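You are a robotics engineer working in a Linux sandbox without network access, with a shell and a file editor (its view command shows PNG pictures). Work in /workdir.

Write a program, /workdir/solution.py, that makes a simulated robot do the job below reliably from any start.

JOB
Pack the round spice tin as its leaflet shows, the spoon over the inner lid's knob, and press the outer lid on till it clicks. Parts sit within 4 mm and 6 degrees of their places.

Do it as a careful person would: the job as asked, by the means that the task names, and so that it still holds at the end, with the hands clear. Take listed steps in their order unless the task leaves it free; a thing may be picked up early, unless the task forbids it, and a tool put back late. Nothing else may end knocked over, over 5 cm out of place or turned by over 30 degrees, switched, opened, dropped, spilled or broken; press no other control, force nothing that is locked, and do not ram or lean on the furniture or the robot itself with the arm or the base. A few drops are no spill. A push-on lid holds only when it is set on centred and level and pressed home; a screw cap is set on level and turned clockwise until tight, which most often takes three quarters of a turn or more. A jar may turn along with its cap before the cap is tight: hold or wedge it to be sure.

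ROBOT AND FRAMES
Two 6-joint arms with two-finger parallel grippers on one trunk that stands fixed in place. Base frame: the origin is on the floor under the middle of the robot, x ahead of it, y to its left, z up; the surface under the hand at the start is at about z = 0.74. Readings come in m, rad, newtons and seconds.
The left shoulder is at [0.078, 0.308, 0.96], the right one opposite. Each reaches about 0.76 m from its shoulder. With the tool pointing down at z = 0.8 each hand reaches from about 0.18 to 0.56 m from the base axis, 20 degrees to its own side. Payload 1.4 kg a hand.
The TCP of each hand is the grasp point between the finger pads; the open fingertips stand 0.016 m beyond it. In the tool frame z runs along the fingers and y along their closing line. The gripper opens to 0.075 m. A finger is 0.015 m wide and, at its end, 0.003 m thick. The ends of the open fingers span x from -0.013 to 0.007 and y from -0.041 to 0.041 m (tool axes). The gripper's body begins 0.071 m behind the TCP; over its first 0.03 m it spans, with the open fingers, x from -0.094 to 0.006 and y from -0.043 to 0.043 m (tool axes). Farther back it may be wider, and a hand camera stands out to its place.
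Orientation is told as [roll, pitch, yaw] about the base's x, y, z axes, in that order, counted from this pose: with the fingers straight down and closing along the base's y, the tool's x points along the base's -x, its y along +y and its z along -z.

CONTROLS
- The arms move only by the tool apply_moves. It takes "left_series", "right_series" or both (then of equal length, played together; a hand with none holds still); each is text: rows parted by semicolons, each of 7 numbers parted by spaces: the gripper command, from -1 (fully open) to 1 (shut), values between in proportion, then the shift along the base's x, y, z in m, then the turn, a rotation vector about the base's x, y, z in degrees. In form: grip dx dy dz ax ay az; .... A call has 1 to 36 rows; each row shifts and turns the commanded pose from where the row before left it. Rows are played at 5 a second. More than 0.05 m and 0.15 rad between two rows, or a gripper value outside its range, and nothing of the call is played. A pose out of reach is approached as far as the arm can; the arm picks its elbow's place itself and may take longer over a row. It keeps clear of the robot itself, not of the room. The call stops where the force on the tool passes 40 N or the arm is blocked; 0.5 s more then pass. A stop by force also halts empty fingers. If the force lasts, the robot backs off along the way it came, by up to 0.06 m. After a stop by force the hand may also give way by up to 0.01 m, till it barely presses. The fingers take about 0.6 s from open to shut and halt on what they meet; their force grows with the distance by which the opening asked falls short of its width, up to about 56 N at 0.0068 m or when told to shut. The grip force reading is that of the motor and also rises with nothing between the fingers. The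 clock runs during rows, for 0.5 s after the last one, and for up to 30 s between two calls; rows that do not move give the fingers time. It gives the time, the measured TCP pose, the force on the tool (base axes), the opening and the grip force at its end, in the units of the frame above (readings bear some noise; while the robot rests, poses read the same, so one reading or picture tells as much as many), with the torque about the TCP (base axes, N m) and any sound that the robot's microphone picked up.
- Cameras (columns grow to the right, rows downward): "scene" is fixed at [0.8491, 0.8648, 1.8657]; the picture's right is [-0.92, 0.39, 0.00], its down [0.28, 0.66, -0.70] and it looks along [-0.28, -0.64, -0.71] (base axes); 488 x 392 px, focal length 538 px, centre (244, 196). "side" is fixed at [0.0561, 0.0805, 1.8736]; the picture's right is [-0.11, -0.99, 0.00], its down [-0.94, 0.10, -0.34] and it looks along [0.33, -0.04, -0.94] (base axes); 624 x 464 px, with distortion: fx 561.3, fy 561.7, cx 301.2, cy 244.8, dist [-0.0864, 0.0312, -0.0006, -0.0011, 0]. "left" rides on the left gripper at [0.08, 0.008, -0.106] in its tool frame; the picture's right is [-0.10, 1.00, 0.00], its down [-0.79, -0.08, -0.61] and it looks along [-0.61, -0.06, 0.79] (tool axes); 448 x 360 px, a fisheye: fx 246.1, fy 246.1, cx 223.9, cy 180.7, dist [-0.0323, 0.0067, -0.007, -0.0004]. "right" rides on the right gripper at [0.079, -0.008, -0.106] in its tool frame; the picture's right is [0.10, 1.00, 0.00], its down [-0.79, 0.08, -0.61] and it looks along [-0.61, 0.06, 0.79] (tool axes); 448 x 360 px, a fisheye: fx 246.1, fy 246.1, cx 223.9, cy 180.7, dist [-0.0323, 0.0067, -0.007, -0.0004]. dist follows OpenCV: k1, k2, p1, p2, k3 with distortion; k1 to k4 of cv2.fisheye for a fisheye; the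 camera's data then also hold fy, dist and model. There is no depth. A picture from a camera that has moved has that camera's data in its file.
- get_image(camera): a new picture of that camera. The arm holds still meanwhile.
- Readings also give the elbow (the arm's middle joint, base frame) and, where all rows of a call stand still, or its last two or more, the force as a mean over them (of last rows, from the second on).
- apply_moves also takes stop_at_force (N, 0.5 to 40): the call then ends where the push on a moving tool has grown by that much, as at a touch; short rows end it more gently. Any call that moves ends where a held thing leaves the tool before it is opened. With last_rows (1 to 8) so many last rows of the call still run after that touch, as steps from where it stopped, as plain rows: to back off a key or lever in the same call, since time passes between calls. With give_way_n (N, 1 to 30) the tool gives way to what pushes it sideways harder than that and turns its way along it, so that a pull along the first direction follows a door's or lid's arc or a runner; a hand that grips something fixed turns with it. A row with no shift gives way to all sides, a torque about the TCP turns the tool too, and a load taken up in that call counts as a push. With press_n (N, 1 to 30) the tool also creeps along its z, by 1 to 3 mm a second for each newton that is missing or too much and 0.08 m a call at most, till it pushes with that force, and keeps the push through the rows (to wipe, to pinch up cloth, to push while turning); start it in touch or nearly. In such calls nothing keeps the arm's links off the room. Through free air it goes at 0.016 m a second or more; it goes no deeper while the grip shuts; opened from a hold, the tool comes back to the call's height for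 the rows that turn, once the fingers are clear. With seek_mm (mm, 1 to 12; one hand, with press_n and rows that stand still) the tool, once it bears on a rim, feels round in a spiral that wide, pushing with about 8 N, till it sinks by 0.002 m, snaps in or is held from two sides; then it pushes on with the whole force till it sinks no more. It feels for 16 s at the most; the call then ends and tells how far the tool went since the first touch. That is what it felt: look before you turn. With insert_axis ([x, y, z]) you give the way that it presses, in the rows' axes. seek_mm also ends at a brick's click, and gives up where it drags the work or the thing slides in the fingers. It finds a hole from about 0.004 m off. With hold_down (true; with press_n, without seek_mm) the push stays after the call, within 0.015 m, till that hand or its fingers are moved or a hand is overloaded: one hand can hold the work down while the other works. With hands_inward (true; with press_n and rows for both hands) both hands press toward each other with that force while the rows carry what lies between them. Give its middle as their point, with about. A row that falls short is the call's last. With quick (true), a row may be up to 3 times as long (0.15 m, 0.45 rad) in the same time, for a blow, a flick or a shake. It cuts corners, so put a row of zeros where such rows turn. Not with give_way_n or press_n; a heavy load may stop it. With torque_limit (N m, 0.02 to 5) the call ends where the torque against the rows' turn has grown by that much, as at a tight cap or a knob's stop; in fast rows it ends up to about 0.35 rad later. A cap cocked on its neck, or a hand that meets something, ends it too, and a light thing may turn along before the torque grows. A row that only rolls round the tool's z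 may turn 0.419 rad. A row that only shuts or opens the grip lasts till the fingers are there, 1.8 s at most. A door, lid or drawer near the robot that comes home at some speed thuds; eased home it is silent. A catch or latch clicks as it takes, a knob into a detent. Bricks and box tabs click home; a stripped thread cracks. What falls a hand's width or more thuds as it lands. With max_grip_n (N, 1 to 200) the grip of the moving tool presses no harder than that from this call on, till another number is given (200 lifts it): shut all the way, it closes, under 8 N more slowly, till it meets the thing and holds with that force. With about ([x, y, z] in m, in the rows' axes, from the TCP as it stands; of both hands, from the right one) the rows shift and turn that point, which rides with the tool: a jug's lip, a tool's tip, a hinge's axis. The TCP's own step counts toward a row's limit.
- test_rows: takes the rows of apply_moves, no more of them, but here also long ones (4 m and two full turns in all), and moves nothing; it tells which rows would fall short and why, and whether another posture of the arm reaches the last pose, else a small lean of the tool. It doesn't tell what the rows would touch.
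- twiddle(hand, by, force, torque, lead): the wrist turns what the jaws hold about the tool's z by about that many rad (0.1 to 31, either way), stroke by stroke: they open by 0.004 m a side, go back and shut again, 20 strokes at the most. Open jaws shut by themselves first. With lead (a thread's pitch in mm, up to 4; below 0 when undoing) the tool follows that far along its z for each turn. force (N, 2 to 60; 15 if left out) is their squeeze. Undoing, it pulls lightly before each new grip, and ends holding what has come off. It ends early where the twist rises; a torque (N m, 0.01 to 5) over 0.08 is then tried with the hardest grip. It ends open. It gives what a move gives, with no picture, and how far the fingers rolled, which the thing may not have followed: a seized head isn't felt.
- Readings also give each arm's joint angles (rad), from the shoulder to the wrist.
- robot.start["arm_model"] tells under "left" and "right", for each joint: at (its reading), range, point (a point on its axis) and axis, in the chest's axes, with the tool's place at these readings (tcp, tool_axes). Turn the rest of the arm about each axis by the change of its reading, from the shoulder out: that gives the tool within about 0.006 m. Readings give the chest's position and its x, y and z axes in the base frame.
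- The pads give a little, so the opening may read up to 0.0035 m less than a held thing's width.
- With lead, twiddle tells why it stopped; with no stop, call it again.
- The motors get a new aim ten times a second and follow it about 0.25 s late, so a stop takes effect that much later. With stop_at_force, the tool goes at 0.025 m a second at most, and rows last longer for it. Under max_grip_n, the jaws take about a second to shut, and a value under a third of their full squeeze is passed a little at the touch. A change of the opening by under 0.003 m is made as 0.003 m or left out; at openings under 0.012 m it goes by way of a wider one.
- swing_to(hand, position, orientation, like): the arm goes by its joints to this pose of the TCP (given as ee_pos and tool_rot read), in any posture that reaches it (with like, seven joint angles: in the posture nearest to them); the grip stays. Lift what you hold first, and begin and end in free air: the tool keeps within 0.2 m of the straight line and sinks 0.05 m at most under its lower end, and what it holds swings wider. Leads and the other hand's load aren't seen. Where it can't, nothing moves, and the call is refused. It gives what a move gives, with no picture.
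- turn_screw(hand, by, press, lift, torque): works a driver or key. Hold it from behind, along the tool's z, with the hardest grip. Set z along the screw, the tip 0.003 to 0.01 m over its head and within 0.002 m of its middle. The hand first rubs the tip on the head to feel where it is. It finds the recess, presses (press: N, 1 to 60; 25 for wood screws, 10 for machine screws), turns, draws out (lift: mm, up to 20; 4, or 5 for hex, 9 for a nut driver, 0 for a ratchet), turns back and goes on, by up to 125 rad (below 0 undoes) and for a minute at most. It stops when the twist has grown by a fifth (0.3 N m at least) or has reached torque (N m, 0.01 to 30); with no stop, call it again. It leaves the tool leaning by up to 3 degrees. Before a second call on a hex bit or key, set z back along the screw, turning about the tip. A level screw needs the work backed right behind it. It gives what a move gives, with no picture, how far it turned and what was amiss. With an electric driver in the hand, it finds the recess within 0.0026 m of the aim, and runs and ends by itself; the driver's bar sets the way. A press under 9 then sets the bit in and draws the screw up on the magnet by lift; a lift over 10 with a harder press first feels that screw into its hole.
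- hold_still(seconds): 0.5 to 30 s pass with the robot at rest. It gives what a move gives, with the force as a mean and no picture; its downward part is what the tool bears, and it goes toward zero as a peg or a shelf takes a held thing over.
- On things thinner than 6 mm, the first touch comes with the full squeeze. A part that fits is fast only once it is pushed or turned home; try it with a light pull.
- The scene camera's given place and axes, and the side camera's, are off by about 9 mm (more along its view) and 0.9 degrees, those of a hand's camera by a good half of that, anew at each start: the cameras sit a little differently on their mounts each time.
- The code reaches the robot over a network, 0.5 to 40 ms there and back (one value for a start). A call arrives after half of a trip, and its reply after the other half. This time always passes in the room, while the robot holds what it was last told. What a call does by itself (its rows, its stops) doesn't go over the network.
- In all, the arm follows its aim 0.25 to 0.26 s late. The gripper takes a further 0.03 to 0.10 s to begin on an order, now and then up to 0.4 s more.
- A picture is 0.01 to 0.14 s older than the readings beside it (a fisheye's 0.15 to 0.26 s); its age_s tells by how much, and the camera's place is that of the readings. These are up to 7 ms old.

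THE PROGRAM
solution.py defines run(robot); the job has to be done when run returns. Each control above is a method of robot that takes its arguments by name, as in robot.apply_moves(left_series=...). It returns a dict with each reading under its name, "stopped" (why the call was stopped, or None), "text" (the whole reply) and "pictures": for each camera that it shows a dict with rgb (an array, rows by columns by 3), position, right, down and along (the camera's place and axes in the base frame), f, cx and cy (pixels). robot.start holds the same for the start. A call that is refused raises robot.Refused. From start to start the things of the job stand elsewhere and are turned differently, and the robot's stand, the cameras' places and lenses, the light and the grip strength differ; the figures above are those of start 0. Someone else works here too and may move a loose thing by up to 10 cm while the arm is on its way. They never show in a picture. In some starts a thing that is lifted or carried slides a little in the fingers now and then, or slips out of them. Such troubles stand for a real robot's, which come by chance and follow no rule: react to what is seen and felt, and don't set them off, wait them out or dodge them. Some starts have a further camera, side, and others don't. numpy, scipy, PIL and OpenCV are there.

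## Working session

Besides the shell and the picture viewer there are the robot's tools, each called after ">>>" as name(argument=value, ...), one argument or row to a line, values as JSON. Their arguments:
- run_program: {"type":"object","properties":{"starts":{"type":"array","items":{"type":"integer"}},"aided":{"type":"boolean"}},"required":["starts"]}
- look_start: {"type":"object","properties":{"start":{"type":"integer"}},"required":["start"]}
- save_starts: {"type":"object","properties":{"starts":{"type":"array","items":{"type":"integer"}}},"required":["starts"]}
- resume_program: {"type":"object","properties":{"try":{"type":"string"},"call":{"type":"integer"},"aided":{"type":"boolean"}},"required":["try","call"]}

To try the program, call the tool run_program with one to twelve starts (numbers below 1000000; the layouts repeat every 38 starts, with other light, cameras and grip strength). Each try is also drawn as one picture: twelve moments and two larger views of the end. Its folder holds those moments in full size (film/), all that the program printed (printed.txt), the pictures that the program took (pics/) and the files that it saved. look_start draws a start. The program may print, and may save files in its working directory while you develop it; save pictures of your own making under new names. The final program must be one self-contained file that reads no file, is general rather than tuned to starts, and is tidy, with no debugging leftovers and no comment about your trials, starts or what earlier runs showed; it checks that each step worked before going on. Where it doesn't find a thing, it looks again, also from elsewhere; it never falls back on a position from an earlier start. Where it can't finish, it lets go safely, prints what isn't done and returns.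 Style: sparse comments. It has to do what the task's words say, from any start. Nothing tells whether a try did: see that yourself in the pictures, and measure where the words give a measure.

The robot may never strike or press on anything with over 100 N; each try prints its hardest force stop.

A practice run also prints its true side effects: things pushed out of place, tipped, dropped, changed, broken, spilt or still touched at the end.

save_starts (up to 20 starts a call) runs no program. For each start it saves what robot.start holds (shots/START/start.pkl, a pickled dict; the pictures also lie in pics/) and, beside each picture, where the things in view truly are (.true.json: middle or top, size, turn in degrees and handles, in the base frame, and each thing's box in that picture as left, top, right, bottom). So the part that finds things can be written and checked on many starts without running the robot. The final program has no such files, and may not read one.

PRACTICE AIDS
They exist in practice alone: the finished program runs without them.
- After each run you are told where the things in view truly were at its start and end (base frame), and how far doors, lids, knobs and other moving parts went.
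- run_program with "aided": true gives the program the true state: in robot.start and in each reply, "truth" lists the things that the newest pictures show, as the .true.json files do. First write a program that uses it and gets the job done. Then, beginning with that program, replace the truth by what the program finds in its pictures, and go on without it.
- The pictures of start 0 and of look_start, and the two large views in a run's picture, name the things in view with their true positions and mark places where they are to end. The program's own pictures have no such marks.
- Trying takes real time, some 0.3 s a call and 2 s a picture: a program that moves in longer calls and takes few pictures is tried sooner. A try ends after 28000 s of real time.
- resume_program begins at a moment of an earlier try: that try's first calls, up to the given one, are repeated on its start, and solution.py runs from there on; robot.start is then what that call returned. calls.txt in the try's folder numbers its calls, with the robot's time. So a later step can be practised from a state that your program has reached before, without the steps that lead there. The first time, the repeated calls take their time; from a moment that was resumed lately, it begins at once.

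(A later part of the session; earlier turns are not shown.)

```bash
cd /workdir && cat src/50_view.py src/55_scene.py
```

```text
# ---------------------------------------------------------------- looking

BEAM_FRONT, BEAM_BOTTOM, BEAM_TOP = 0.169, 0.802, 0.862
ANYWHERE = slack(0.1, 0.0003, 0.002, 0.3)


def in_sight(picture, camera, points, things):
    """Which points (base frame) a picture from this camera pose can show."""
    C = camera.into(points)
    clear = picture.shows(picture.pixels(C)) & (C[:, 2] > 0.01)
    share = np.clip((BEAM_TOP - points[:, 2]) / np.maximum(camera.p[2] - points[:, 2], 1e-3), 0, 1)
    clear &= points[:, 0] + share * (camera.p[0] - points[:, 0]) > BEAM_FRONT
    for thing in things:
        if thing.known and clear.any():
            clear &= ~thing.hides(points, camera.p)
    return clear


def peaks(points, votes, least, apart, most):
    """Indices of the best votes, no two of them closer than apart."""
    votes, best = votes.copy(), []
    while len(best) < most and len(votes) and votes.max() > least:
        best.append(int(votes.argmax()))
        votes[np.linalg.norm(points - points[best[-1]], axis=1) < apart] = -1
    return best


class View:
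    """One picture of a hand's camera, and the fit of the things' outlines to it."""

    def __init__(self, arm, picture, things):
        self.arm, self.picture, self.things, self.belief = arm, picture, things, arm.belief
        picture.cover_gripper(arm.mount, arm.width)
        self.match, self.share = {}, {}

    @property
    def camera(self):
        return self.arm.pose @ self.arm.mount

    def parts(self, things):
        """The pieces of the things' outlines that are in sight."""
        parts, camera = [], self.camera
        for thing in things:
            if thing.known:
                pose, facing, shown = thing.pose, 0, 0
                others = [t for t in self.things if t is not thing and not t.doubted]
                for outline in thing.outlines:
                    faces = outline.faces(pose.into(camera.p))
                    clear = faces & in_sight(self.picture, camera, pose.out(outline.points), others)
                    facing, shown = facing + faces.sum(), shown + clear.sum()
                    if clear.sum() >= 6:
                        parts.append((thing, outline.only(clear)))
                self.share[thing] = shown / max(facing, 1)
        return parts

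    def fit(self, parts, start=None, widest=12.0):
        i = self.belief.index(dict.fromkeys(self.arm.keys + [key for thing, _ in parts for key in thing.keys]))
        things = list(dict.fromkeys(thing for thing, _ in parts))

        def poses(x):
            values = self.belief.values(i, x)
            camera = (self.arm.pose_at(values) @ self.arm.mount).inv()
            seen = {thing: camera @ thing.pose_at(values) for thing in things}
            return [seen[thing] for thing, _ in parts]

        fit = Fit(self.picture, [outline for _, outline in parts], poses, self.belief.mean[i],
                  self.belief.covariance[np.ix_(i, i)], None if start is None else start[i], widest)
        fit.index, fit.state = i, self.belief.mean.copy()
        fit.state[i] = fit.x
        fit.matches, fit.weakest, order = {}, {}, np.argsort(-fit.found / (fit.seen + 4))
        for thing in things:
            best = [k for k in order if parts[k][0] is thing][:thing.shape.telling]
            fit.matches[thing] = fit.found[best].sum() / max(fit.seen[best].sum(), 12)
            fit.weakest[thing] = fit.match[best].min()
        return fit

    def guesses(self, parts, key):
        """States to start a fit from, where the slot key is too uncertain for the fit to find its way."""
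        i = self.belief.slots[key]
        root = np.linalg.cholesky(self.belief.covariance[np.ix_(i, i)])
        draws = np.random.default_rng(0).normal(0, 1.3, (3000, len(i))) @ root.T
        votes = np.zeros(len(draws))

        def seen(thing, change):
            values = self.belief.values(i, self.belief[key] + change)
            return (self.arm.pose_at(values) @ self.arm.mount).inv() @ thing.pose_at(values)

        for thing in dict.fromkeys(thing for thing, _ in parts):
            here, outlines = seen(thing, 0.0), [outline for t, outline in parts if t is thing]
            twists = draws @ np.array([twist_between(here, seen(thing, step)) for step in np.eye(len(i)) * 1e-4]) * 1e4
            R = Rotation.from_rotvec(twists[:, 3:]).as_matrix() @ here.R
            votes += edge_votes(self.picture, outlines, here.p + twists[:, :3], R, 2.0)
        states = np.tile(self.belief.mean, (3, 1))
        states[:, i] += draws[np.argsort(-votes)[:3]]
        return states

    def learn(self, things, unsure=None, widest=12.0):
        """Fit what is in sight of these things, and take over what the outlines that match tell."""
        parts = self.parts(things)
        if not parts:
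            return
        fits = [self.fit(parts, None, widest)]
        fits += [self.fit(parts, start, 6) for start in (self.guesses(parts, unsure) if unsure else [])]
        fit = max(fits, key=lambda f: f.found.sum() - 0.3 * f.strain)
        self.match.update(fit.matches)
        good = [part for part, match in zip(parts, fit.match) if match > 0.35 and self.confirms(part[0])]
        if good:
            fit = self.fit(good, fit.state, 2)
            self.belief.condition(fit.index, fit.x, fit.covariance)

    def confirms(self, thing):
        return self.match.get(thing, 0.0) > 0.45

    def misses(self, thing):
        """The thing should show well and does not."""
        return (thing in self.match and not self.confirms(thing) and self.share[thing] > 0.4
                and norm(thing.pose.p - self.camera.p) < 0.42)

    def refit(self, thing, spread):
        """Look for a thing that has shifted by about this spread."""
        kept = self.belief.mean.copy(), self.belief.covariance.copy(), self.match.get(thing, 0.0)
        thing.loosen(spread)
        self.learn([thing], thing.name)
        if self.match.get(thing, 0.0) < 0.6:
            self.belief.mean, self.belief.covariance, self.match[thing] = kept

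    def places(self, step, z=TABLE):
        """A grid of the places on the table that the picture shows well enough."""
        camera = self.camera
        x, y = np.meshgrid(np.arange(0.16, 0.86, step), np.arange(-0.60, 0.38, step))
        points = np.stack([x.ravel(), y.ravel(), np.full(x.size, z)], 1)
        ray = camera.p - points
        points = points[(np.linalg.norm(ray, axis=1) < 0.48) & (unit(ray)[:, 2] > 0.58)]
        return points[in_sight(self.picture, camera, points + 0.02 * UP, [])]

    def ground(self, C, z):
        """Where the ray through a point in the camera's frame meets the height z."""
        camera = self.camera
        ray = camera.R @ C
        return camera.p + ray * (z - camera.p[2]) / ray[2]

    def votes(self, outlines, places, yaws, blur):
        camera = self.camera
        R = camera.R.T @ Rotation.from_rotvec(np.multiply.outer(yaws, UP)).as_matrix()
        return edge_votes(self.picture, outlines, camera.into(places), R, blur)

    def colours(self, pose, points):
        """The colour features of points on a thing, against those of the table around it."""
        def logs(local):
            uv = self.picture.pixels(self.camera.into(pose.out(local)))
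            return np.log(sample(self.picture.smooth, uv) + 6) @ FEATURES, self.picture.shows(uv)

        table, shown = logs(np.vstack([circle(r, 0.0, 36) for r in (0.06, 0.09, 0.12)]))
        return logs(points)[0] - np.median(table[shown] if shown.any() else table, axis=0)

    def spice_colour(self, pose):
        return np.median(self.colours(pose, np.vstack([circle(r, CUP.height, 12) for r in (0.006, 0.013, 0.019)])), 0)

    def shows_spoon(self, pose):
        """Handle and bowl stand out from the table, which shows through the ring."""
        brass = np.vstack([np.linspace([0.015, 0, 0.007], [0.038, 0, 0.007], 8), circle(0.005, 0.012, 8) + [BOWL, 0, 0]])
        brass, hole = (np.linalg.norm(self.colours(pose, points) * [0.5, 1, 1], axis=1)
                       for points in (brass, circle(0.002, 0.004, 6)))
        return np.percentile(brass, 20) > max(0.2, np.median(hole))

# ---------------------------------------------------------------- finding things

# In the leaflet's order, with the colour features against the table.
SPICES = {"salt": (0.2, -0.51, -0.14), "fenugreek": (-0.6, -0.08, 0.67), "chilli": (-0.8, 0.69, -0.92),
          "turmeric": (-0.5, 1.16, 1.0), "pepper": (-1.15, -0.43, -0.16), "coriander": (-0.2, -0.08, 0.05),
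          "cumin": (-0.8, 0.13, -0.05)}
COLOUR_SPREAD = np.array([0.25, 0.12, 0.08])


def colour_distances(colour):
    return np.linalg.norm((np.array(list(SPICES.values())) - colour) / COLOUR_SPREAD, axis=1)


class Scene:
    """Finds the things in the hands' pictures and keeps track of them."""

    def __init__(self, robot):
        self.robot, self.belief = robot, Belief()
        self.arms = {hand: Arm(robot, self.belief, hand) for hand in SIDE}
        self.tin, self.inner, self.outer, self.spoon, self.leaflet, self.trial = (
            Thing(self.belief, name, shape) for name, shape in (
                ("tin", TIN), ("inner lid", INNER_LID), ("outer lid", OUTER_LID), ("spoon", SPOON),
                ("leaflet", LEAFLET), ("trial", CUP)))
        self.things, self.cups = [self.tin, self.inner, self.outer, self.spoon], []
        self.spices, self.numbers = {}, itertools.count(1)

    def look(self, arm, search=False):
        picture = Picture(self.robot.get_image(camera=arm.hand)["pictures"][arm.hand])
        view = View(arm, picture, self.things)
        view.learn(self.things, arm.hand if self.belief.spread(arm.hand)[3:5].max() > 0.03 else None)
        for thing in sorted(self.things, key=lambda t: t is not self.tin):
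            if view.misses(thing):
                view.refit(thing, slack(0.004, 0.004, 0.08, 0.08) if thing is arm.load else slack(0.005, yaw=0.1))
            if view.confirms(thing) or view.misses(thing):
                thing.doubted = view.misses(thing)
                thing.sightings = 0 if thing.doubted else thing.sightings + 1
        if search or any(view.misses(thing) and not thing.carrier for thing in self.things):
            self.find_discs(view)
            self.find_cups(view)
            self.find_spoon(view)
        for cup in self.cups:
            if view.confirms(cup) and view.share[cup] > 0.8 and not cup.carrier:
                cup.colours.append((view.spice_colour(cup.pose), view.match[cup] / norm(cup.pose.p - view.camera.p) ** 2))
        self.name_cups()
        return view

    def wanted(self, view, thing):
        return not thing.carrier and not view.confirms(thing)

    def vacant(self, view, xy, radius):
        """No thing that the picture confirms, or that is being used, stands in the way."""
        return all(norm(t.pose.out(np.array([x, 0, 0]))[:2] - xy) > r + radius - 0.012
                   for t in self.things if t.known and not self.wanted(view, t) and not isinstance(t.carrier, Arm)
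                   for x, r, _, _ in t.shape.solids)

    def attempt(self, view, shape, pose, reach, share=0.5):
        """How well a thing of this shape fits near the pose, if that share of it is in sight."""
        self.trial.shape = shape
        self.trial.put(pose, ANYWHERE)
        parts = view.parts([self.trial])
        if view.share[self.trial] < share or len(parts) < shape.telling:
            return 0.0
        fit = view.fit(parts, None, reach)
        return (fit.matches[self.trial] + fit.weakest[self.trial]) / 2 - 0.01 * max(fit.strain - 8, 0)

    def accept(self, view, thing, pose, reach):
        thing.put(pose, ANYWHERE)
        view.learn([thing], None, reach)
        thing.doubted, thing.sightings = not view.confirms(thing), 1

    def find_discs(self, view):
        for _ in range(3):
            places, trials = view.places(0.006), []
            discs = [thing for thing in (self.tin, self.inner, self.outer) if self.wanted(view, thing)]
            tops = {thing: thing.shape.outlines[0].points[0, 2] * UP for thing in discs}
            for disc in discs if len(places) else ():
                votes = view.votes([disc.shape.outlines[0].only(np.s_[::3])], places, 0.0, 3.0)
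                for ray in view.camera.into(places[peaks(places, votes, 0.08, 0.05, 3)] + tops[disc]):
                    poses = {thing: Pose(view.ground(ray, TABLE + top[2]) - top) for thing, top in tops.items()}
                    trials += [(self.attempt(view, thing.shape, pose, 12), thing, pose)
                               for thing, pose in poses.items() if self.vacant(view, pose.p[:2], 0.085)]
            match, thing, pose = max(trials, key=lambda trial: trial[0], default=(0, None, None))
            if match < 0.7:
                return
            self.accept(view, thing, pose, 12)

    def find_cups(self, view):
        places = view.places(0.003)
        votes = view.votes([round_outline(0.027, 0.042, 20)], places, 0.0, 1.2)
        for ray in view.camera.into(places[peaks(places, votes, 0.22, 0.04, 12)] + CUP.height * UP):
            pose, behind = Pose(at(view.ground(ray, TABLE + CUP.height), TABLE)), view.ground(ray, TABLE)
            if not self.vacant(view, pose.p[:2], 0.028):
                continue
            # The foot of a cup behind can look like a rim.
            needed = 0.68 if self.vacant(view, behind[:2], 0.028) else 0.85
            colour = view.spice_colour(pose)
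            shape = WHITE_CUP if colour_distances(colour).argmin() == 0 else CUP
            if colour_distances(colour).min() < 4 and self.attempt(view, shape, pose, 4, 0.6) > needed:
                cup = Thing(self.belief, f"cup {next(self.numbers)}", shape)
                for old in [c for c in self.cups if self.wanted(view, c) and norm(c.xy - pose.p[:2]) < 0.04]:
                    self.forget(old)
                self.cups.append(cup)
                self.things.append(cup)
                self.accept(view, cup, pose, 4)
                cup.colours.append((colour, 1.0))

    def forget(self, cup):
        self.cups.remove(cup)
        self.things.remove(cup)

    def name_cups(self):
        """Give each spice that is still on the table the cup that suits its colour best."""
        used = {name: cup for name, cup in self.spices.items() if cup.carrier}
        cups = [cup for cup in self.cups if not cup.carrier]
        names = [name for name in SPICES if name not in used]
        cost = np.zeros((len(cups), len(names)))
        for row, cup in zip(cost, cups):
            colours, weights = zip(*cup.colours)
            distance = dict(zip(SPICES, colour_distances(np.average(colours, 0, weights))))
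            row[:] = [min(distance[name], 5) ** 2 + 8 * cup.doubted for name in names]
        self.spices = {**used, **{names[j]: cups[i] for i, j in zip(*linear_sum_assignment(cost)) if cost[i, j] < 25}}
        for cup in cups:
            if cup.doubted and cup not in self.spices.values():
                self.forget(cup)

    def find_spoon(self, view):
        places = view.places(0.0025)
        if not self.wanted(view, self.spoon) or not len(places):
            return
        votes = view.votes([round_outline(0.0135, 0.011, 14)], places, 0.0, 1.2)
        ends = [places[k] for k in peaks(places, votes, 0.15, 0.012, 40) if self.vacant(view, places[k, :2], 0.02)]
        if not ends:
            return
        yaws = np.tile(np.radians(np.arange(0, 360, 3.0)), 2 * len(ends))
        rings = np.repeat(ends, 240, 0)
        rings[:, :2] -= along(yaws).T * np.tile(np.repeat([0.0, BOWL], 120), len(ends))[:, None]
        votes = view.votes([SPOON.outlines[k].only(np.s_[::2]) for k in (0, 2, 4, 5)], rings, yaws, 1.2)
        poses = [Pose(rings[k], rz(yaws[k])) for k in peaks(rings, votes, 0.15, 0.02, 3)]
        poses += [pose @ Pose([BOWL, 0, 0], rz(np.pi)) for pose in poses[:1]]
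        match, pose = max([(self.attempt(view, SPOON, pose, 4, 0.92), pose) for pose in poses
                           if view.shows_spoon(pose)], key=lambda trial: trial[0], default=(0, None))
        if match > 0.55:
            self.accept(view, self.spoon, pose, 4)

    def find_leaflet(self, view):
        x, y, yaws = (a.ravel() for a in np.meshgrid(np.arange(0.5, 0.85, 0.008), np.arange(-0.3, 0.3, 0.012),
                                                     np.arange(-0.45, 0.46, 0.04)))
        places = np.stack([x, y, np.full(len(x), TABLE)], 1)
        votes = view.votes(LEAFLET.outlines, places, yaws, 2.5)
        if votes.max() > 0.12:
            self.leaflet.put(Pose(places[votes.argmax()], rz(yaws[votes.argmax()])), ANYWHERE)
```

```bash
cd /workdir && cat exp/rec.py exp/e4.py exp/aid.py exp/e2.py exp/e3.py; cat tools/lib.py tools/t_find.py tools/t_leaf.py tools/build.py tools/anchored.py tools/stops.py tools/sheet.py
```

```text
import pickle, time
np.set_printoptions(precision=1,suppress=True,linewidth=200)
class Rec:
    def __init__(s,robot):
        s.r=robot; s.log=[('start',{},robot.start)]; s.last=robot.start; s.start=robot.start; s.Refused=robot.Refused; s.truth={}
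        s.note(robot.start)
    def note(s,out):
        for t in out.get('truth',[]): s.truth[t['name']]=t
    def __getattr__(s,n):
        def f(**k):
            out=getattr(s.r,n)(**k); s.log.append((n,k,out)); s.note(out)
            if 'left_ee_pos' in out: s.last=out
            return out
        return f
    def save(s): pickle.dump(s.log,open('log.pkl','wb'))
PARK={'left':Pose([.28,.43,.98],tool_axes(.5)),'right':Pose([.28,-.40,.98],tool_axes(-.4))}
VANT={'left':[(.30,.14,.99,-10,0),(.42,.16,.97,0,5),(.55,.20,.95,0,22),(.46,.05,.95,-30,15),(.31,.03,.97,-70,5)],
      'right':[(.40,-.25,.98,0,0),(.29,-.26,.99,0,0),(.55,-.35,.95,0,18),(.48,-.14,.96,25,10),(.31,-.06,.99,10,0)]}
def run(robot):
    rb=Rec(robot); B=Belief(); A={h:Arm(rb,B,h) for h in SIDE}
    try:
        A['left'].travel(PARK['left'])
        for h in ('right','left'):
            for x,y,z,hd,pt in VANT[h]:
                p=Pose([x,y,z],tool_axes(np.radians(hd),np.radians(pt)))
                if not A[h].reaches(p): print('no reach',h,x,y,np.round(inverse(h,p),2))
                A[h].travel(p); rb.get_image(camera=h)
            A[h].travel(PARK[h])
    finally: rb.save()
TRUE_NAME={'tin':'round spice tin','inner lid':'flat inner lid','outer lid':'deep outer lid','spoon':'brass spice spoon',**{n:n+' cup' for n in SPICES}}
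TIP=np.array([.002,0,.016])
class Lab:
    def __init__(s,robot):
        s.rb=rb=Rec(robot); s.B=B=Belief(); s.A={h:Arm(rb,B,h) for h in SIDE}; s.snaps=[]
        for h in SIDE: s.A[h].mount,ok=calibrate_mount(h,Picture(robot.start['pictures'][h]),s.A[h].width)
        s.T={n:Thing(B,n,sh) for n,sh in [('tin',TIN),('inner lid',INNER_LID),('outer lid',OUTER_LID),('spoon',SPOON),('salt',SALT_CUP)]+[(n,CUP) for n in SPICES[1:]]}
        for n,t in s.T.items():
            if TRUE_NAME[n] in rb.truth and n!='spoon': t.put(Pose(at(rb.truth[TRUE_NAME[n]]['centre'],TABLE)),slack(.002,.0002,.001))
        s.first={h:True for h in SIDE}
    def look(s,arm,tag=''):
        import copy
        h=arm.hand; data=s.rb.get_image(camera=h)['pictures'][h]; B=s.B
        s.snaps.append(dict(tag=tag,h=h,data=data,call=len(s.rb.log)-1,truth=copy.deepcopy(s.rb.truth),mean=B.mean.copy(),cov=B.covariance.copy(),slots=dict(B.slots),q=arm.q,lag=arm.lag,width=arm.width,mount=(arm.mount.p,arm.mount.R),
            things={n:(t.rest.p,t.rest.R,getattr(t.carrier,'name',None) or getattr(t.carrier,'hand',None)) for n,t in s.T.items() if t.known}))
        v=View(arm,Picture(data),list(s.T.values()))
        if s.first[h]:
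            parts=v.parts(v.things); best=None
            for a in np.arange(-.09,.091,.03):
              for b in np.arange(-.09,.091,.03):
                st=B.mean.copy(); st[B.slots[h][3]]=a; st[B.slots[h][4]]=b; f=v.fit(parts,(12,8,5,3,2),st)
                if best is None or f.found.sum()>best.found.sum(): best=f
            v.learn(start=best.state); s.first[h]=False
        else: v.learn((10,6,4,3,2,2))
        return v
    def true(s,t): 
        r=s.rb.truth[TRUE_NAME[t.name]]; return np.array([*r['centre'][:2],r['foot_top_z'][0]]),r['tilt']
    def report(s,tag,t,v=None):
        p,tilt=s.true(t); p0,_=s.true(s.T['tin']); q=t.pose; q0=s.T['tin'].pose
        print('%-12s %-9s true-tin'%(tag,t.name),(p-p0)*1000,'tilt',tilt,'est err',((q.p-q0.p)-(p-p0))*1000,'est tilt %.1f'%np.degrees(np.arccos(q.R[2,2])),'m %.2f %.2f'%(v.match.get(t,-1),v.match.get(s.T['tin'],-1)) if v else '',s.A['right'].force,'w%.1f'%(s.A['right'].width*1000),'#%d'%(len(s.rb.log)-1))
    def survey(s):
        R,L=s.A['right'],s.A['left']
        L.travel(Pose([.25,.48,.97],tool_axes(.7)))
        for p,hd,pt in (([.36,-.2,.95],10,0),([.36,-.05,.93],50,10),([.42,-.25,.92],-40,10),([.33,-.12,.90],0,25),([.42,-.02,.92],100,0)):
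            R.travel(Pose(p,tool_axes(np.radians(hd),np.radians(pt)))); s.look(R,'survey')
    def pick(s,arm,t,heading,pitch,height,force=20,width=OPEN,x=0.):
        def grasp(dz):
            R=tool_axes(heading,pitch); return Pose(t.pose.out(np.array([x,0,height+dz]))-R@TIP,R)
        if abs(arm.width-width)>.003: arm.open(width)
        up=Pose(at(arm.target.p,max(arm.target.p[2],.87)),arm.target.R)
        arm.travel(up,Pose(at(grasp(0).p,.87),grasp(0).R),grasp(.04)); s.look(arm,'above')
        arm.settle(grasp(.025),.0015,.005,2); v=s.look(arm,'above2')
        arm.move(grasp(0),step=.01); arm.settle(grasp(0),.0015,.0015); v=s.look(arm,'at'); print(' miss',(arm.pose.p-grasp(0).p)*1000,end=' ')
        arm.shut(force); print('width',arm.width,s.rb.last[arm.hand+'_gripper_force'],s.rb.last['stopped'])
        pose=Pose(t.pose.p,rz(heading) if t.shape is not SPOON else t.pose.R); local=arm.pose.inv()@pose; local.p[1]=0
        t.put(arm.pose@local,[.0015,.0005,.0015,.02,.03,.01],arm); arm.load=t; arm.held_width=arm.width
        arm.trim=np.zeros(3); arm.move(Pose(at(arm.target.p,.875),arm.target.R),step=.015); v=s.look(arm,'lifted'); s.report('lifted',t,v)
    def holding(s,arm,p,heading):
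        return Pose(p,rz(heading))@(arm.pose.inv()@arm.load.pose).inv()
    def release(s,arm,carrier,extra=.005):
        t=arm.load; p=t.pose.p; arm.open(arm.width+extra); arm.load=None; return t,p
    def save(s): s.rb.save(); pickle.dump(s.snaps,open('snaps.pkl','wb'))
def run(robot):
    lab=Lab(robot); R=lab.A['right']; T=lab.T; tin=T['tin']
    try:
        lab.survey(); out=bearing(tin.pose.p-shoulder('right'))
        cups=sorted([T[n] for n in SPICES if T[n].known and T[n].xy[0]>.25],key=lambda t:norm(t.xy-shoulder('right')[:2]))
        cups=[c for c in cups if norm(c.xy-shoulder('right')[:2])<.575][:5]
        for k,(c,slot,depth) in enumerate(zip(cups,(None,60,0,-60,180),(.010,.016,.010,.007,.010))):
            pitch=np.radians(25)
            lab.pick(R,c,bearing(c.pose.p-shoulder('right')),pitch,.042-depth)
            off=np.zeros(2) if slot is None else .058*along(out+np.radians(slot)); hd=out+(0 if slot in(None,180) else np.radians(slot))
            goal=lambda z: lab.holding(R,at(tin.xy+off,TABLE+z),hd)
            R.travel(goal(.08),goal(.064))
            for z in (.064,.064,.048,.048,.03,.015,.004):
                R.move(goal(z),step=.008); R.settle(goal(z),.0008,.003,4); c.loosen(slack(.0003,.0003,.003)); v=lab.look(R,'place %g'%z); lab.report('z=%g'%z,c,v)
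            t,p=lab.release(R,tin); c.put(Pose(at(p,TABLE+.002)),slack(.002,.001,.002),tin)
            R.trim=np.zeros(3); R.move(Pose(at(R.target.p,.86),R.target.R),step=.01); v=lab.look(R,'placed'); lab.report('placed',c,v); print('  wanted',off*1000)
    finally: lab.save()
def run(robot):
    lab=Lab(robot); R=lab.A['right']; T=lab.T; tin=T['tin']; rb=lab.rb
    def tp(t): return lab.true(t)[0]
    def lower(t,hd,zs,off=np.zeros(2),aided=True):
        for z in zs:
            for it in range(2):
                if aided:
                    rb.get_image(camera='scene'); 
                    e=(tp(t)-tp(tin)-(t.pose.p-tin.pose.p)); p=t.pose; t.put(Pose(p.p+e,p.R),slack(.0005,.0005,.01),R)
                g=lab.holding(R,at(tin.xy+off,TABLE+z),hd); R.move(g,step=.008); R.settle(g,.0008,.003,3)
                if z<zs[0]: break
            v=lab.look(R,'%s %g'%(t.name,z)); lab.report('z=%g'%z,t,v)
    def let_go(t,z,extra=.02):
        t,p=lab.release(R,tin,extra); t.put(Pose(at(p,TABLE+z)),slack(.002,.001,.002),tin)
        R.move(Pose(at(R.target.p,.87),R.target.R),step=.01); v=lab.look(R,'placed'); lab.report('placed',t,v)
    try:
        lab.survey(); out=bearing(tin.pose.p-shoulder('right'))
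        c=min([T[n] for n in SPICES if T[n].known and T[n].xy[0]>.25],key=lambda t:norm(t.xy-shoulder('right')[:2]))
        lab.pick(R,c,bearing(c.pose.p-shoulder('right')),np.radians(20),.036)
        R.travel(lab.holding(R,at(tin.xy,.82),out)); lower(c,out,(.03,.012),aided=False); let_go(c,.004)
        t=T['inner lid']; lab.pick(R,t,0.,np.radians(10),.008,width=.04)
        R.travel(lab.holding(R,at(tin.xy,.83),out)); lower(t,out,(.075,.062,.052,.046)); let_go(t,.046)
        t=T['spoon']; tr=rb.truth['brass spice spoon']; yaw=np.radians(tr['yaw']); t.put(Pose(at(np.array(tr['centre'][:2])-.0285*along(yaw),TABLE),rz(yaw)),slack(.001,.0002,.001,.01))
        for pt,dh in ((0,1.5),(25,.8)):
            R.travel(Pose(at(R.target.p,.88),R.target.R),Pose(t.pose.out(np.array([.027,0,.13])),tool_axes(dh,np.radians(pt))),Pose(t.pose.out(np.array([.027,0,.085])),tool_axes(dh,np.radians(pt)))); lab.look(R,'spoon')
        lab.pick(R,t,yaw,np.radians(10),.006,width=.03,x=.026); print(rb.truth['brass spice spoon'])
        R.travel(lab.holding(R,at(tin.xy,.83),out))
        for z in (.075,.066,.055,.049):
            for it in range(2):
                rb.get_image(camera='scene'); tr=rb.truth['brass spice spoon']; ring=np.array(tr['centre'])-at(.0285*along(np.radians(tr['yaw'])),.007)
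                want=at(tp(T['inner lid']),TABLE+z); g=R.pose.moved(want-ring); g=Pose(g.p,R.target.R); R.move(g,step=.008); R.settle(g,.0008,.003,3)
                if z<.06: break
            lab.look(R,'spoon %g'%z); tr=rb.truth['brass spice spoon']; print(z,tr['centre'],tr['yaw'],tr['tilt'],tr['foot_top_z'],R.force)
        let_go(t,.049,.01); print(rb.truth['brass spice spoon'],rb.truth['flat inner lid'])
        t=T['outer lid']; p=np.radians(25); lab.pick(R,t,bearing(t.pose.p-shoulder('right')),p,.037,force=56,width=.055)
        R.travel(lab.holding(R,at(tin.xy,.83),out)); lower(t,out,(.075,.064,.05,.04))
        for k in range(10):
            r=R.move(R.target.moved(-.008*UP),step=.008); rb.get_image(camera='scene'); lab.report('press',t); print([l for l in r['text'].split('\n') if not l.startswith(('left','right','chest','time'))])
            if 'click' in r['text'] or R.force[2]>35: break
        let_go(t,.03); print(rb.truth['deep outer lid'],rb.truth['round spice tin'])
    finally: lab.save()
import glob,pickle,json,sys,time,os
for _f in sorted(glob.glob('/workdir/src/[0-8]*.py')): exec(compile(open(_f).read(),_f,'exec'))
np.set_printoptions(precision=2,suppress=True,linewidth=200)
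sys.path.insert(0,'/workdir/tools')
from sheet import sheet
from PIL import Image
def read_pose(r,h): return Pose(r[h+'_ee_pos'],Rotation.from_euler('xyz',r[h+'_tool_rot']).as_matrix()@DOWN_POSE)
def start(s): return pickle.load(open(f'/workdir/shots/{s}/start.pkl','rb'))
def truth(s):
    T={}
    for f in glob.glob(f'/workdir/shots/{s}/pics/*.true.json'):
        for t in json.load(open(f))['things']: T[t['name']]=t
    return T
TRUE_NAME={'tin':'round spice tin','inner lid':'flat inner lid','outer lid':'deep outer lid','spoon':'brass spice spoon',**{n:n+' cup' for n in SPICES}}
def canvas(pic,k=2,mask=False):
    im=pic.rgb.copy()
    if mask: im[pic.free==0]=im[pic.free==0]*.6+[0,0,90]
    return cv2.resize(im.astype(np.uint8),None,fx=k,fy=k,interpolation=cv2.INTER_CUBIC)
def dots(im,uv,k=2,col=(255,0,255)):
    for u,v in (uv+.5)*k-.5:
        if 0<=u<im.shape[1]-1 and 0<=v<im.shape[0]-1: im[int(v):int(v)+2,int(u):int(u)+2]=col
def overlay(view,k=2):
    im=canvas(view.picture,k); cam=view.camera
    for t,o in view.parts(view.things): dots(im,view.picture.pixels(cam.into(t.pose.out(o.points))),k,(255,0,255) if view.match.get(t,0)>.45 else (0,255,255))
    return Image.fromarray(im)
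class Dummy:
    def __init__(s,st): s.start=st
SHAPES=lambda: {'tin':TIN,'inner lid':INNER_LID,'outer lid':OUTER_LID,'spoon':SPOON,'salt':WHITE_CUP,**{n:CUP for n in list(SPICES)[1:]}}
def restore(sn):
    B=Belief(); B.mean,B.covariance,B.slots=sn['mean'].copy(),sn['cov'].copy(),dict(sn['slots'])
    A={}
    for h in SIDE:
        a=A[h]=Arm.__new__(Arm); a.belief,a.hand,a.keys,a.q,a.lag,a.width,a.mount,a.load=B,h,[h],sn['q'],sn['lag'],sn['width'],Pose(*sn['mount']),None
    T={n:Thing(B,n,s) for n,s in SHAPES().items()}
    for n,(p,R,c) in sn['things'].items():
        T[n].rest=Pose(p,R); T[n].carrier=A.get(c) or T.get(c)
        if c in A: A[c].load=T[n]
    return View(A[sn['h']],Picture(sn['data']),list(T.values())),T
def snaps(run): return pickle.load(open(f'/workdir/runs/{run}/snaps.pkl','rb'))
def true_pose(n,tr):
    yaw=np.radians(tr['yaw']) if n=='spoon' else 0.
    return Pose(at(np.array(tr['centre'][:2])-.0285*(n=='spoon')*along(yaw),tr['foot_top_z'][0]),rz(yaw))
def anch(pattern='*'):
    D=[]
    for f in sorted(glob.glob(f'/tmp/anch_{pattern}.pkl')):
        for i,d in enumerate(pickle.load(open(f,'rb'))):
            p=Picture.__new__(Picture); p.__dict__=d['pic']; d['pic']=p; d['cam']=Pose(*d['cam']); d['id']=f[10:-4]+':%d'%i; D.append(d)
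    return D
def world(d):
    B=Belief(); W={}
    for n,s in SHAPES().items():
        if TRUE_NAME[n] in d['T']: W[n]=Thing(B,n,s); W[n].put(true_pose(n,d['T'][TRUE_NAME[n]]),slack())
    return W
def unwrap(d,W,n,radii,z,k=180):
    """picture sampled on circles of the thing"""
    P=np.stack([circle(r,z,k) for r in radii]); return sample(d['pic'].rgb,d['pic'].pixels(d['cam'].into(W[n].pose.out(P))))
def crop(d,p,size,k=4):
    C=d['cam'].into(p); uv=d['pic'].pixels(C); h=max(12,size/norm(C)*246); M=np.array([[2*h/200,0,uv[0]-h],[0,2*h/200,uv[1]-h]])
    return cv2.warpAffine(d['pic'].rgb,M,(200,200),flags=cv2.INTER_CUBIC|cv2.WARP_INVERSE_MAP).clip(0,255).astype(np.uint8),M
from lib import *
import lib
np.set_printoptions(precision=2)
VERB='-v' in sys.argv; lib.DEBUG='-d' in sys.argv
class Replay:
    def __init__(s,st): s.start=st
    def get_image(s,camera): return s.reply
def run(name,nmax=8):
    L=pickle.load(open(f'/workdir/runs/{name}/log.pkl','rb')); T={}; rb=Replay(L[0][2]); S=Scene(rb); cnt={h:0 for h in SIDE}; ims=[]; t00=time.time(); low=[]; first={}
    for h,a in S.arms.items(): a.mount,ok=calibrate_mount(h,Picture(L[0][2]['pictures'][h]),a.width)
    for n,k,r in L:
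        for t in r.get('truth',[]): T[t['name']]=t
        if 'left_ee_pos' in r: S.arms['left' if 'left_series' in k else 'right'].read(r)
        if n=='get_image' and k['camera'] in SIDE and cnt[k['camera']]<nmax:
            cnt[k['camera']]+=1; rb.reply=r; t0=time.time(); v=S.look(S.arms[k['camera']],True); ims.append(overlay(v))
            nm={c:n for n,c in S.spices.items()}
            low+=['%d%s:%.2f'%(len(ims)-1,nm.get(t,t.name)[:5],m) for t,m in v.match.items() if v.misses(t)]
            if VERB: print(k['camera'][0],'%.1fs'%(time.time()-t0),' '.join('%s:%.2f%s'%(nm.get(t,t.name)[:5],m,'?'*t.doubted) for t,m in v.match.items()))
    things=[(t.name,t) for t in S.things[:4] if t.known]+list(S.spices.items())
    E=np.array([t.xy for n,t in things]); P=np.array([true_pose(n,T[TRUE_NAME[n]]).p[:2] for n,t in things]); ok=np.linalg.norm(E-P,axis=1)<.03
    R,_=Rotation.align_vectors(np.c_[P-P[ok].mean(0),0*P[:,0]][ok],np.c_[E-E[ok].mean(0),0*P[:,0]][ok]); res=np.linalg.norm(R.apply(np.c_[E-E[ok].mean(0),0*P[:,0]])[:,:2]+P[ok].mean(0)-P,axis=1)*1000
    print(name,'%.0fs'%(time.time()-t00),'missing',[n for n in TRUE_NAME if n not in dict(things)],len(S.cups),'cups; shift',(E-P)[ok].mean(0)*1000,'rot %.0f'%(R.as_rotvec()[2]*1000),'res',[(n,round(float(r),1)) for (n,t),r in zip(things,res) if r>1.5],'yaw %.1f'%np.degrees(wrap(bearing(S.spoon.pose.R[:,0])-np.radians(T[TRUE_NAME['spoon']]['yaw']))) if S.spoon.known else '','low',low)
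    pickle.dump({n:t.colours for n,t in S.spices.items()},open(f'/tmp/col_{name}.pkl','wb'))
    sheet(ims,f'/tmp/find_{name}.png',4,.5)
for n in sys.argv[1:]:
    if n[0]!='-': run(n)
from lib import *
D=anch('010*'); ims=[]
for d in D:
    i=int(d['id'].split(':')[1])
    if i not in(0,3,6,8): continue
    S=Scene.__new__(Scene); B=Belief(); S.leaflet=Thing(B,'l',LEAFLET); v=View.__new__(View); v.picture=d['pic']; View.camera=property(lambda s:d['cam'])
    x, y, yaws = (a.ravel() for a in np.meshgrid(np.arange(0.5, 0.85, 0.008), np.arange(-0.3, 0.3, 0.012), np.arange(-0.45, 0.46, 0.04)))
    places = np.stack([x, y, np.full(len(x), TABLE)], 1); t0=time.time(); votes = v.votes(LEAFLET.outlines, places, yaws, 2.5); k=votes.argmax()
    print(d['id'],'%.2f'%votes[k],places[k,:2],'%.2f %.1fs'%(yaws[k],time.time()-t0),end=' | ' if i!=8 else '\n')
    im=canvas(d['pic']); dots(im,d['pic'].pixels(d['cam'].into(Pose(places[k],rz(yaws[k])).out(LEAFLET.outlines[0].points)))); ims.append(Image.fromarray(im))
sheet(ims[:12],'/workdir/view/a.png',4,.5)
import sys,glob
parts=sorted(glob.glob('/workdir/src/[0-8]*.py'))
extra=sys.argv[1:]
if not extra: parts+=sorted(glob.glob('/workdir/src/9*.py'))
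open('/workdir/solution.py','w').write(''.join(open(f).read().rstrip('\n')+'\n\n' for f in parts+extra).rstrip('\n')+'\n')
"""logged wrist pictures with camera poses anchored on the true places"""
from lib import *
def anchored(run):
    L=pickle.load(open(f'/workdir/runs/{run}/log.pkl','rb')); T={}; B=Belief(); A={h:Arm(Dummy(L[0][2]),B,h) for h in SIDE}
    for n,k,r in L[::-1]:
        for t in r.get('truth',[]): T[t['name']]=t
    for h in SIDE: A[h].mount,ok=calibrate_mount(h,Picture(L[0][2]['pictures'][h]),A[h].width)
    things=[Thing(B,n,s) for n,s in SHAPES().items()]; first={h:True for h in SIDE}; last={}
    for n,k,r in L:
        for t in r.get('truth',[]): T[t['name']]=t
        if 'left_ee_pos' in r: A['left' if 'left_series' in k else 'right'].read(r)
        if n=='get_image' and k['camera'] in SIDE:
            for t in things:
                tr=T.get(TRUE_NAME[t.name])
                if tr and last.get(t.name)!=tr['centre']: t.put(true_pose(t.name,tr),slack(.0004,.0002,.001,.01) if tr['tilt']==0 else slack(.002,.003,.03)); last[t.name]=tr['centre']
            h=k['camera']; v=View(A[h],Picture(r['pictures'][h]),things)
            v.learn(things,h if first[h] else None); first[h]=False
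            yield v,dict(T)
if __name__=='__main__':
    for run in sys.argv[1:]:
        D=[]
        for v,T in anchored(run):
            D.append(dict(pic=v.picture,cam=(v.camera.p,v.camera.R),T=T,match={t.name:m for t,m in v.match.items()},hand=v.arm.hand,q=v.arm.q,lag=v.arm.lag,mount=(v.arm.mount.p,v.arm.mount.R),width=v.arm.width,reading=(v.arm.reading.p,v.arm.reading.R)))
        print(run,' '.join('%.2f'%np.mean(list(d['match'].values()) or [0]) for d in D))
        for h in SIDE: print('   ',np.round(v.belief[h][[0,1,2,3,4,5,6,7,8,9,10,11,24,25,26,27,28,29,30,31,32,33,34,35]]*1000).astype(int))
        for d in D: d['pic'].fields={}; d['pic']=d['pic'].__dict__; d['pic']['pose']=None
        pickle.dump(D,open(f'/tmp/anch_{run}.pkl','wb'))
from lib import *
for run in sys.argv[1:]:
    L=pickle.load(open(f'/workdir/runs/{run}/log.pkl','rb'))
    for i,(n,k,r) in enumerate(L):
        ex=[l for l in r['text'].split('\n') if not l.startswith(('left','right','chest','time'))] if 'left_ee_pos' in r and i else []
        if ex or r.get('stopped'): h='left' if 'left_series' in k else 'right'; print(run,i,n,h,r.get('stopped'),ex,r.get(h+'_ee_pos'),r.get(h+'_wrist_force'),r.get(h+'_grip_width'))
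import sys
from PIL import Image, ImageDraw
def sheet(files,out,cols=3,scale=1.0,labels=None):
    ims=[Image.open(f).convert('RGB') if isinstance(f,str) else f for f in files]
    w=max(i.width for i in ims); h=max(i.height for i in ims)
    w=int(w*scale);h=int(h*scale)
    rows=(len(ims)+cols-1)//cols
    S=Image.new('RGB',(w*cols,h*rows))
    for k,i in enumerate(ims):
        i=i.resize((int(i.width*scale),int(i.height*scale)),Image.LANCZOS)
        d=ImageDraw.Draw(i); d.text((3,3),labels[k] if labels else (files[k][-32:] if isinstance(files[k],str) else str(k)),fill=(255,0,255))
        S.paste(i,((k%cols)*w,(k//cols)*h))
    S.save(out)
if __name__=='__main__':
    sheet(sys.argv[4:],sys.argv[1],int(sys.argv[2]),float(sys.argv[3]))
```

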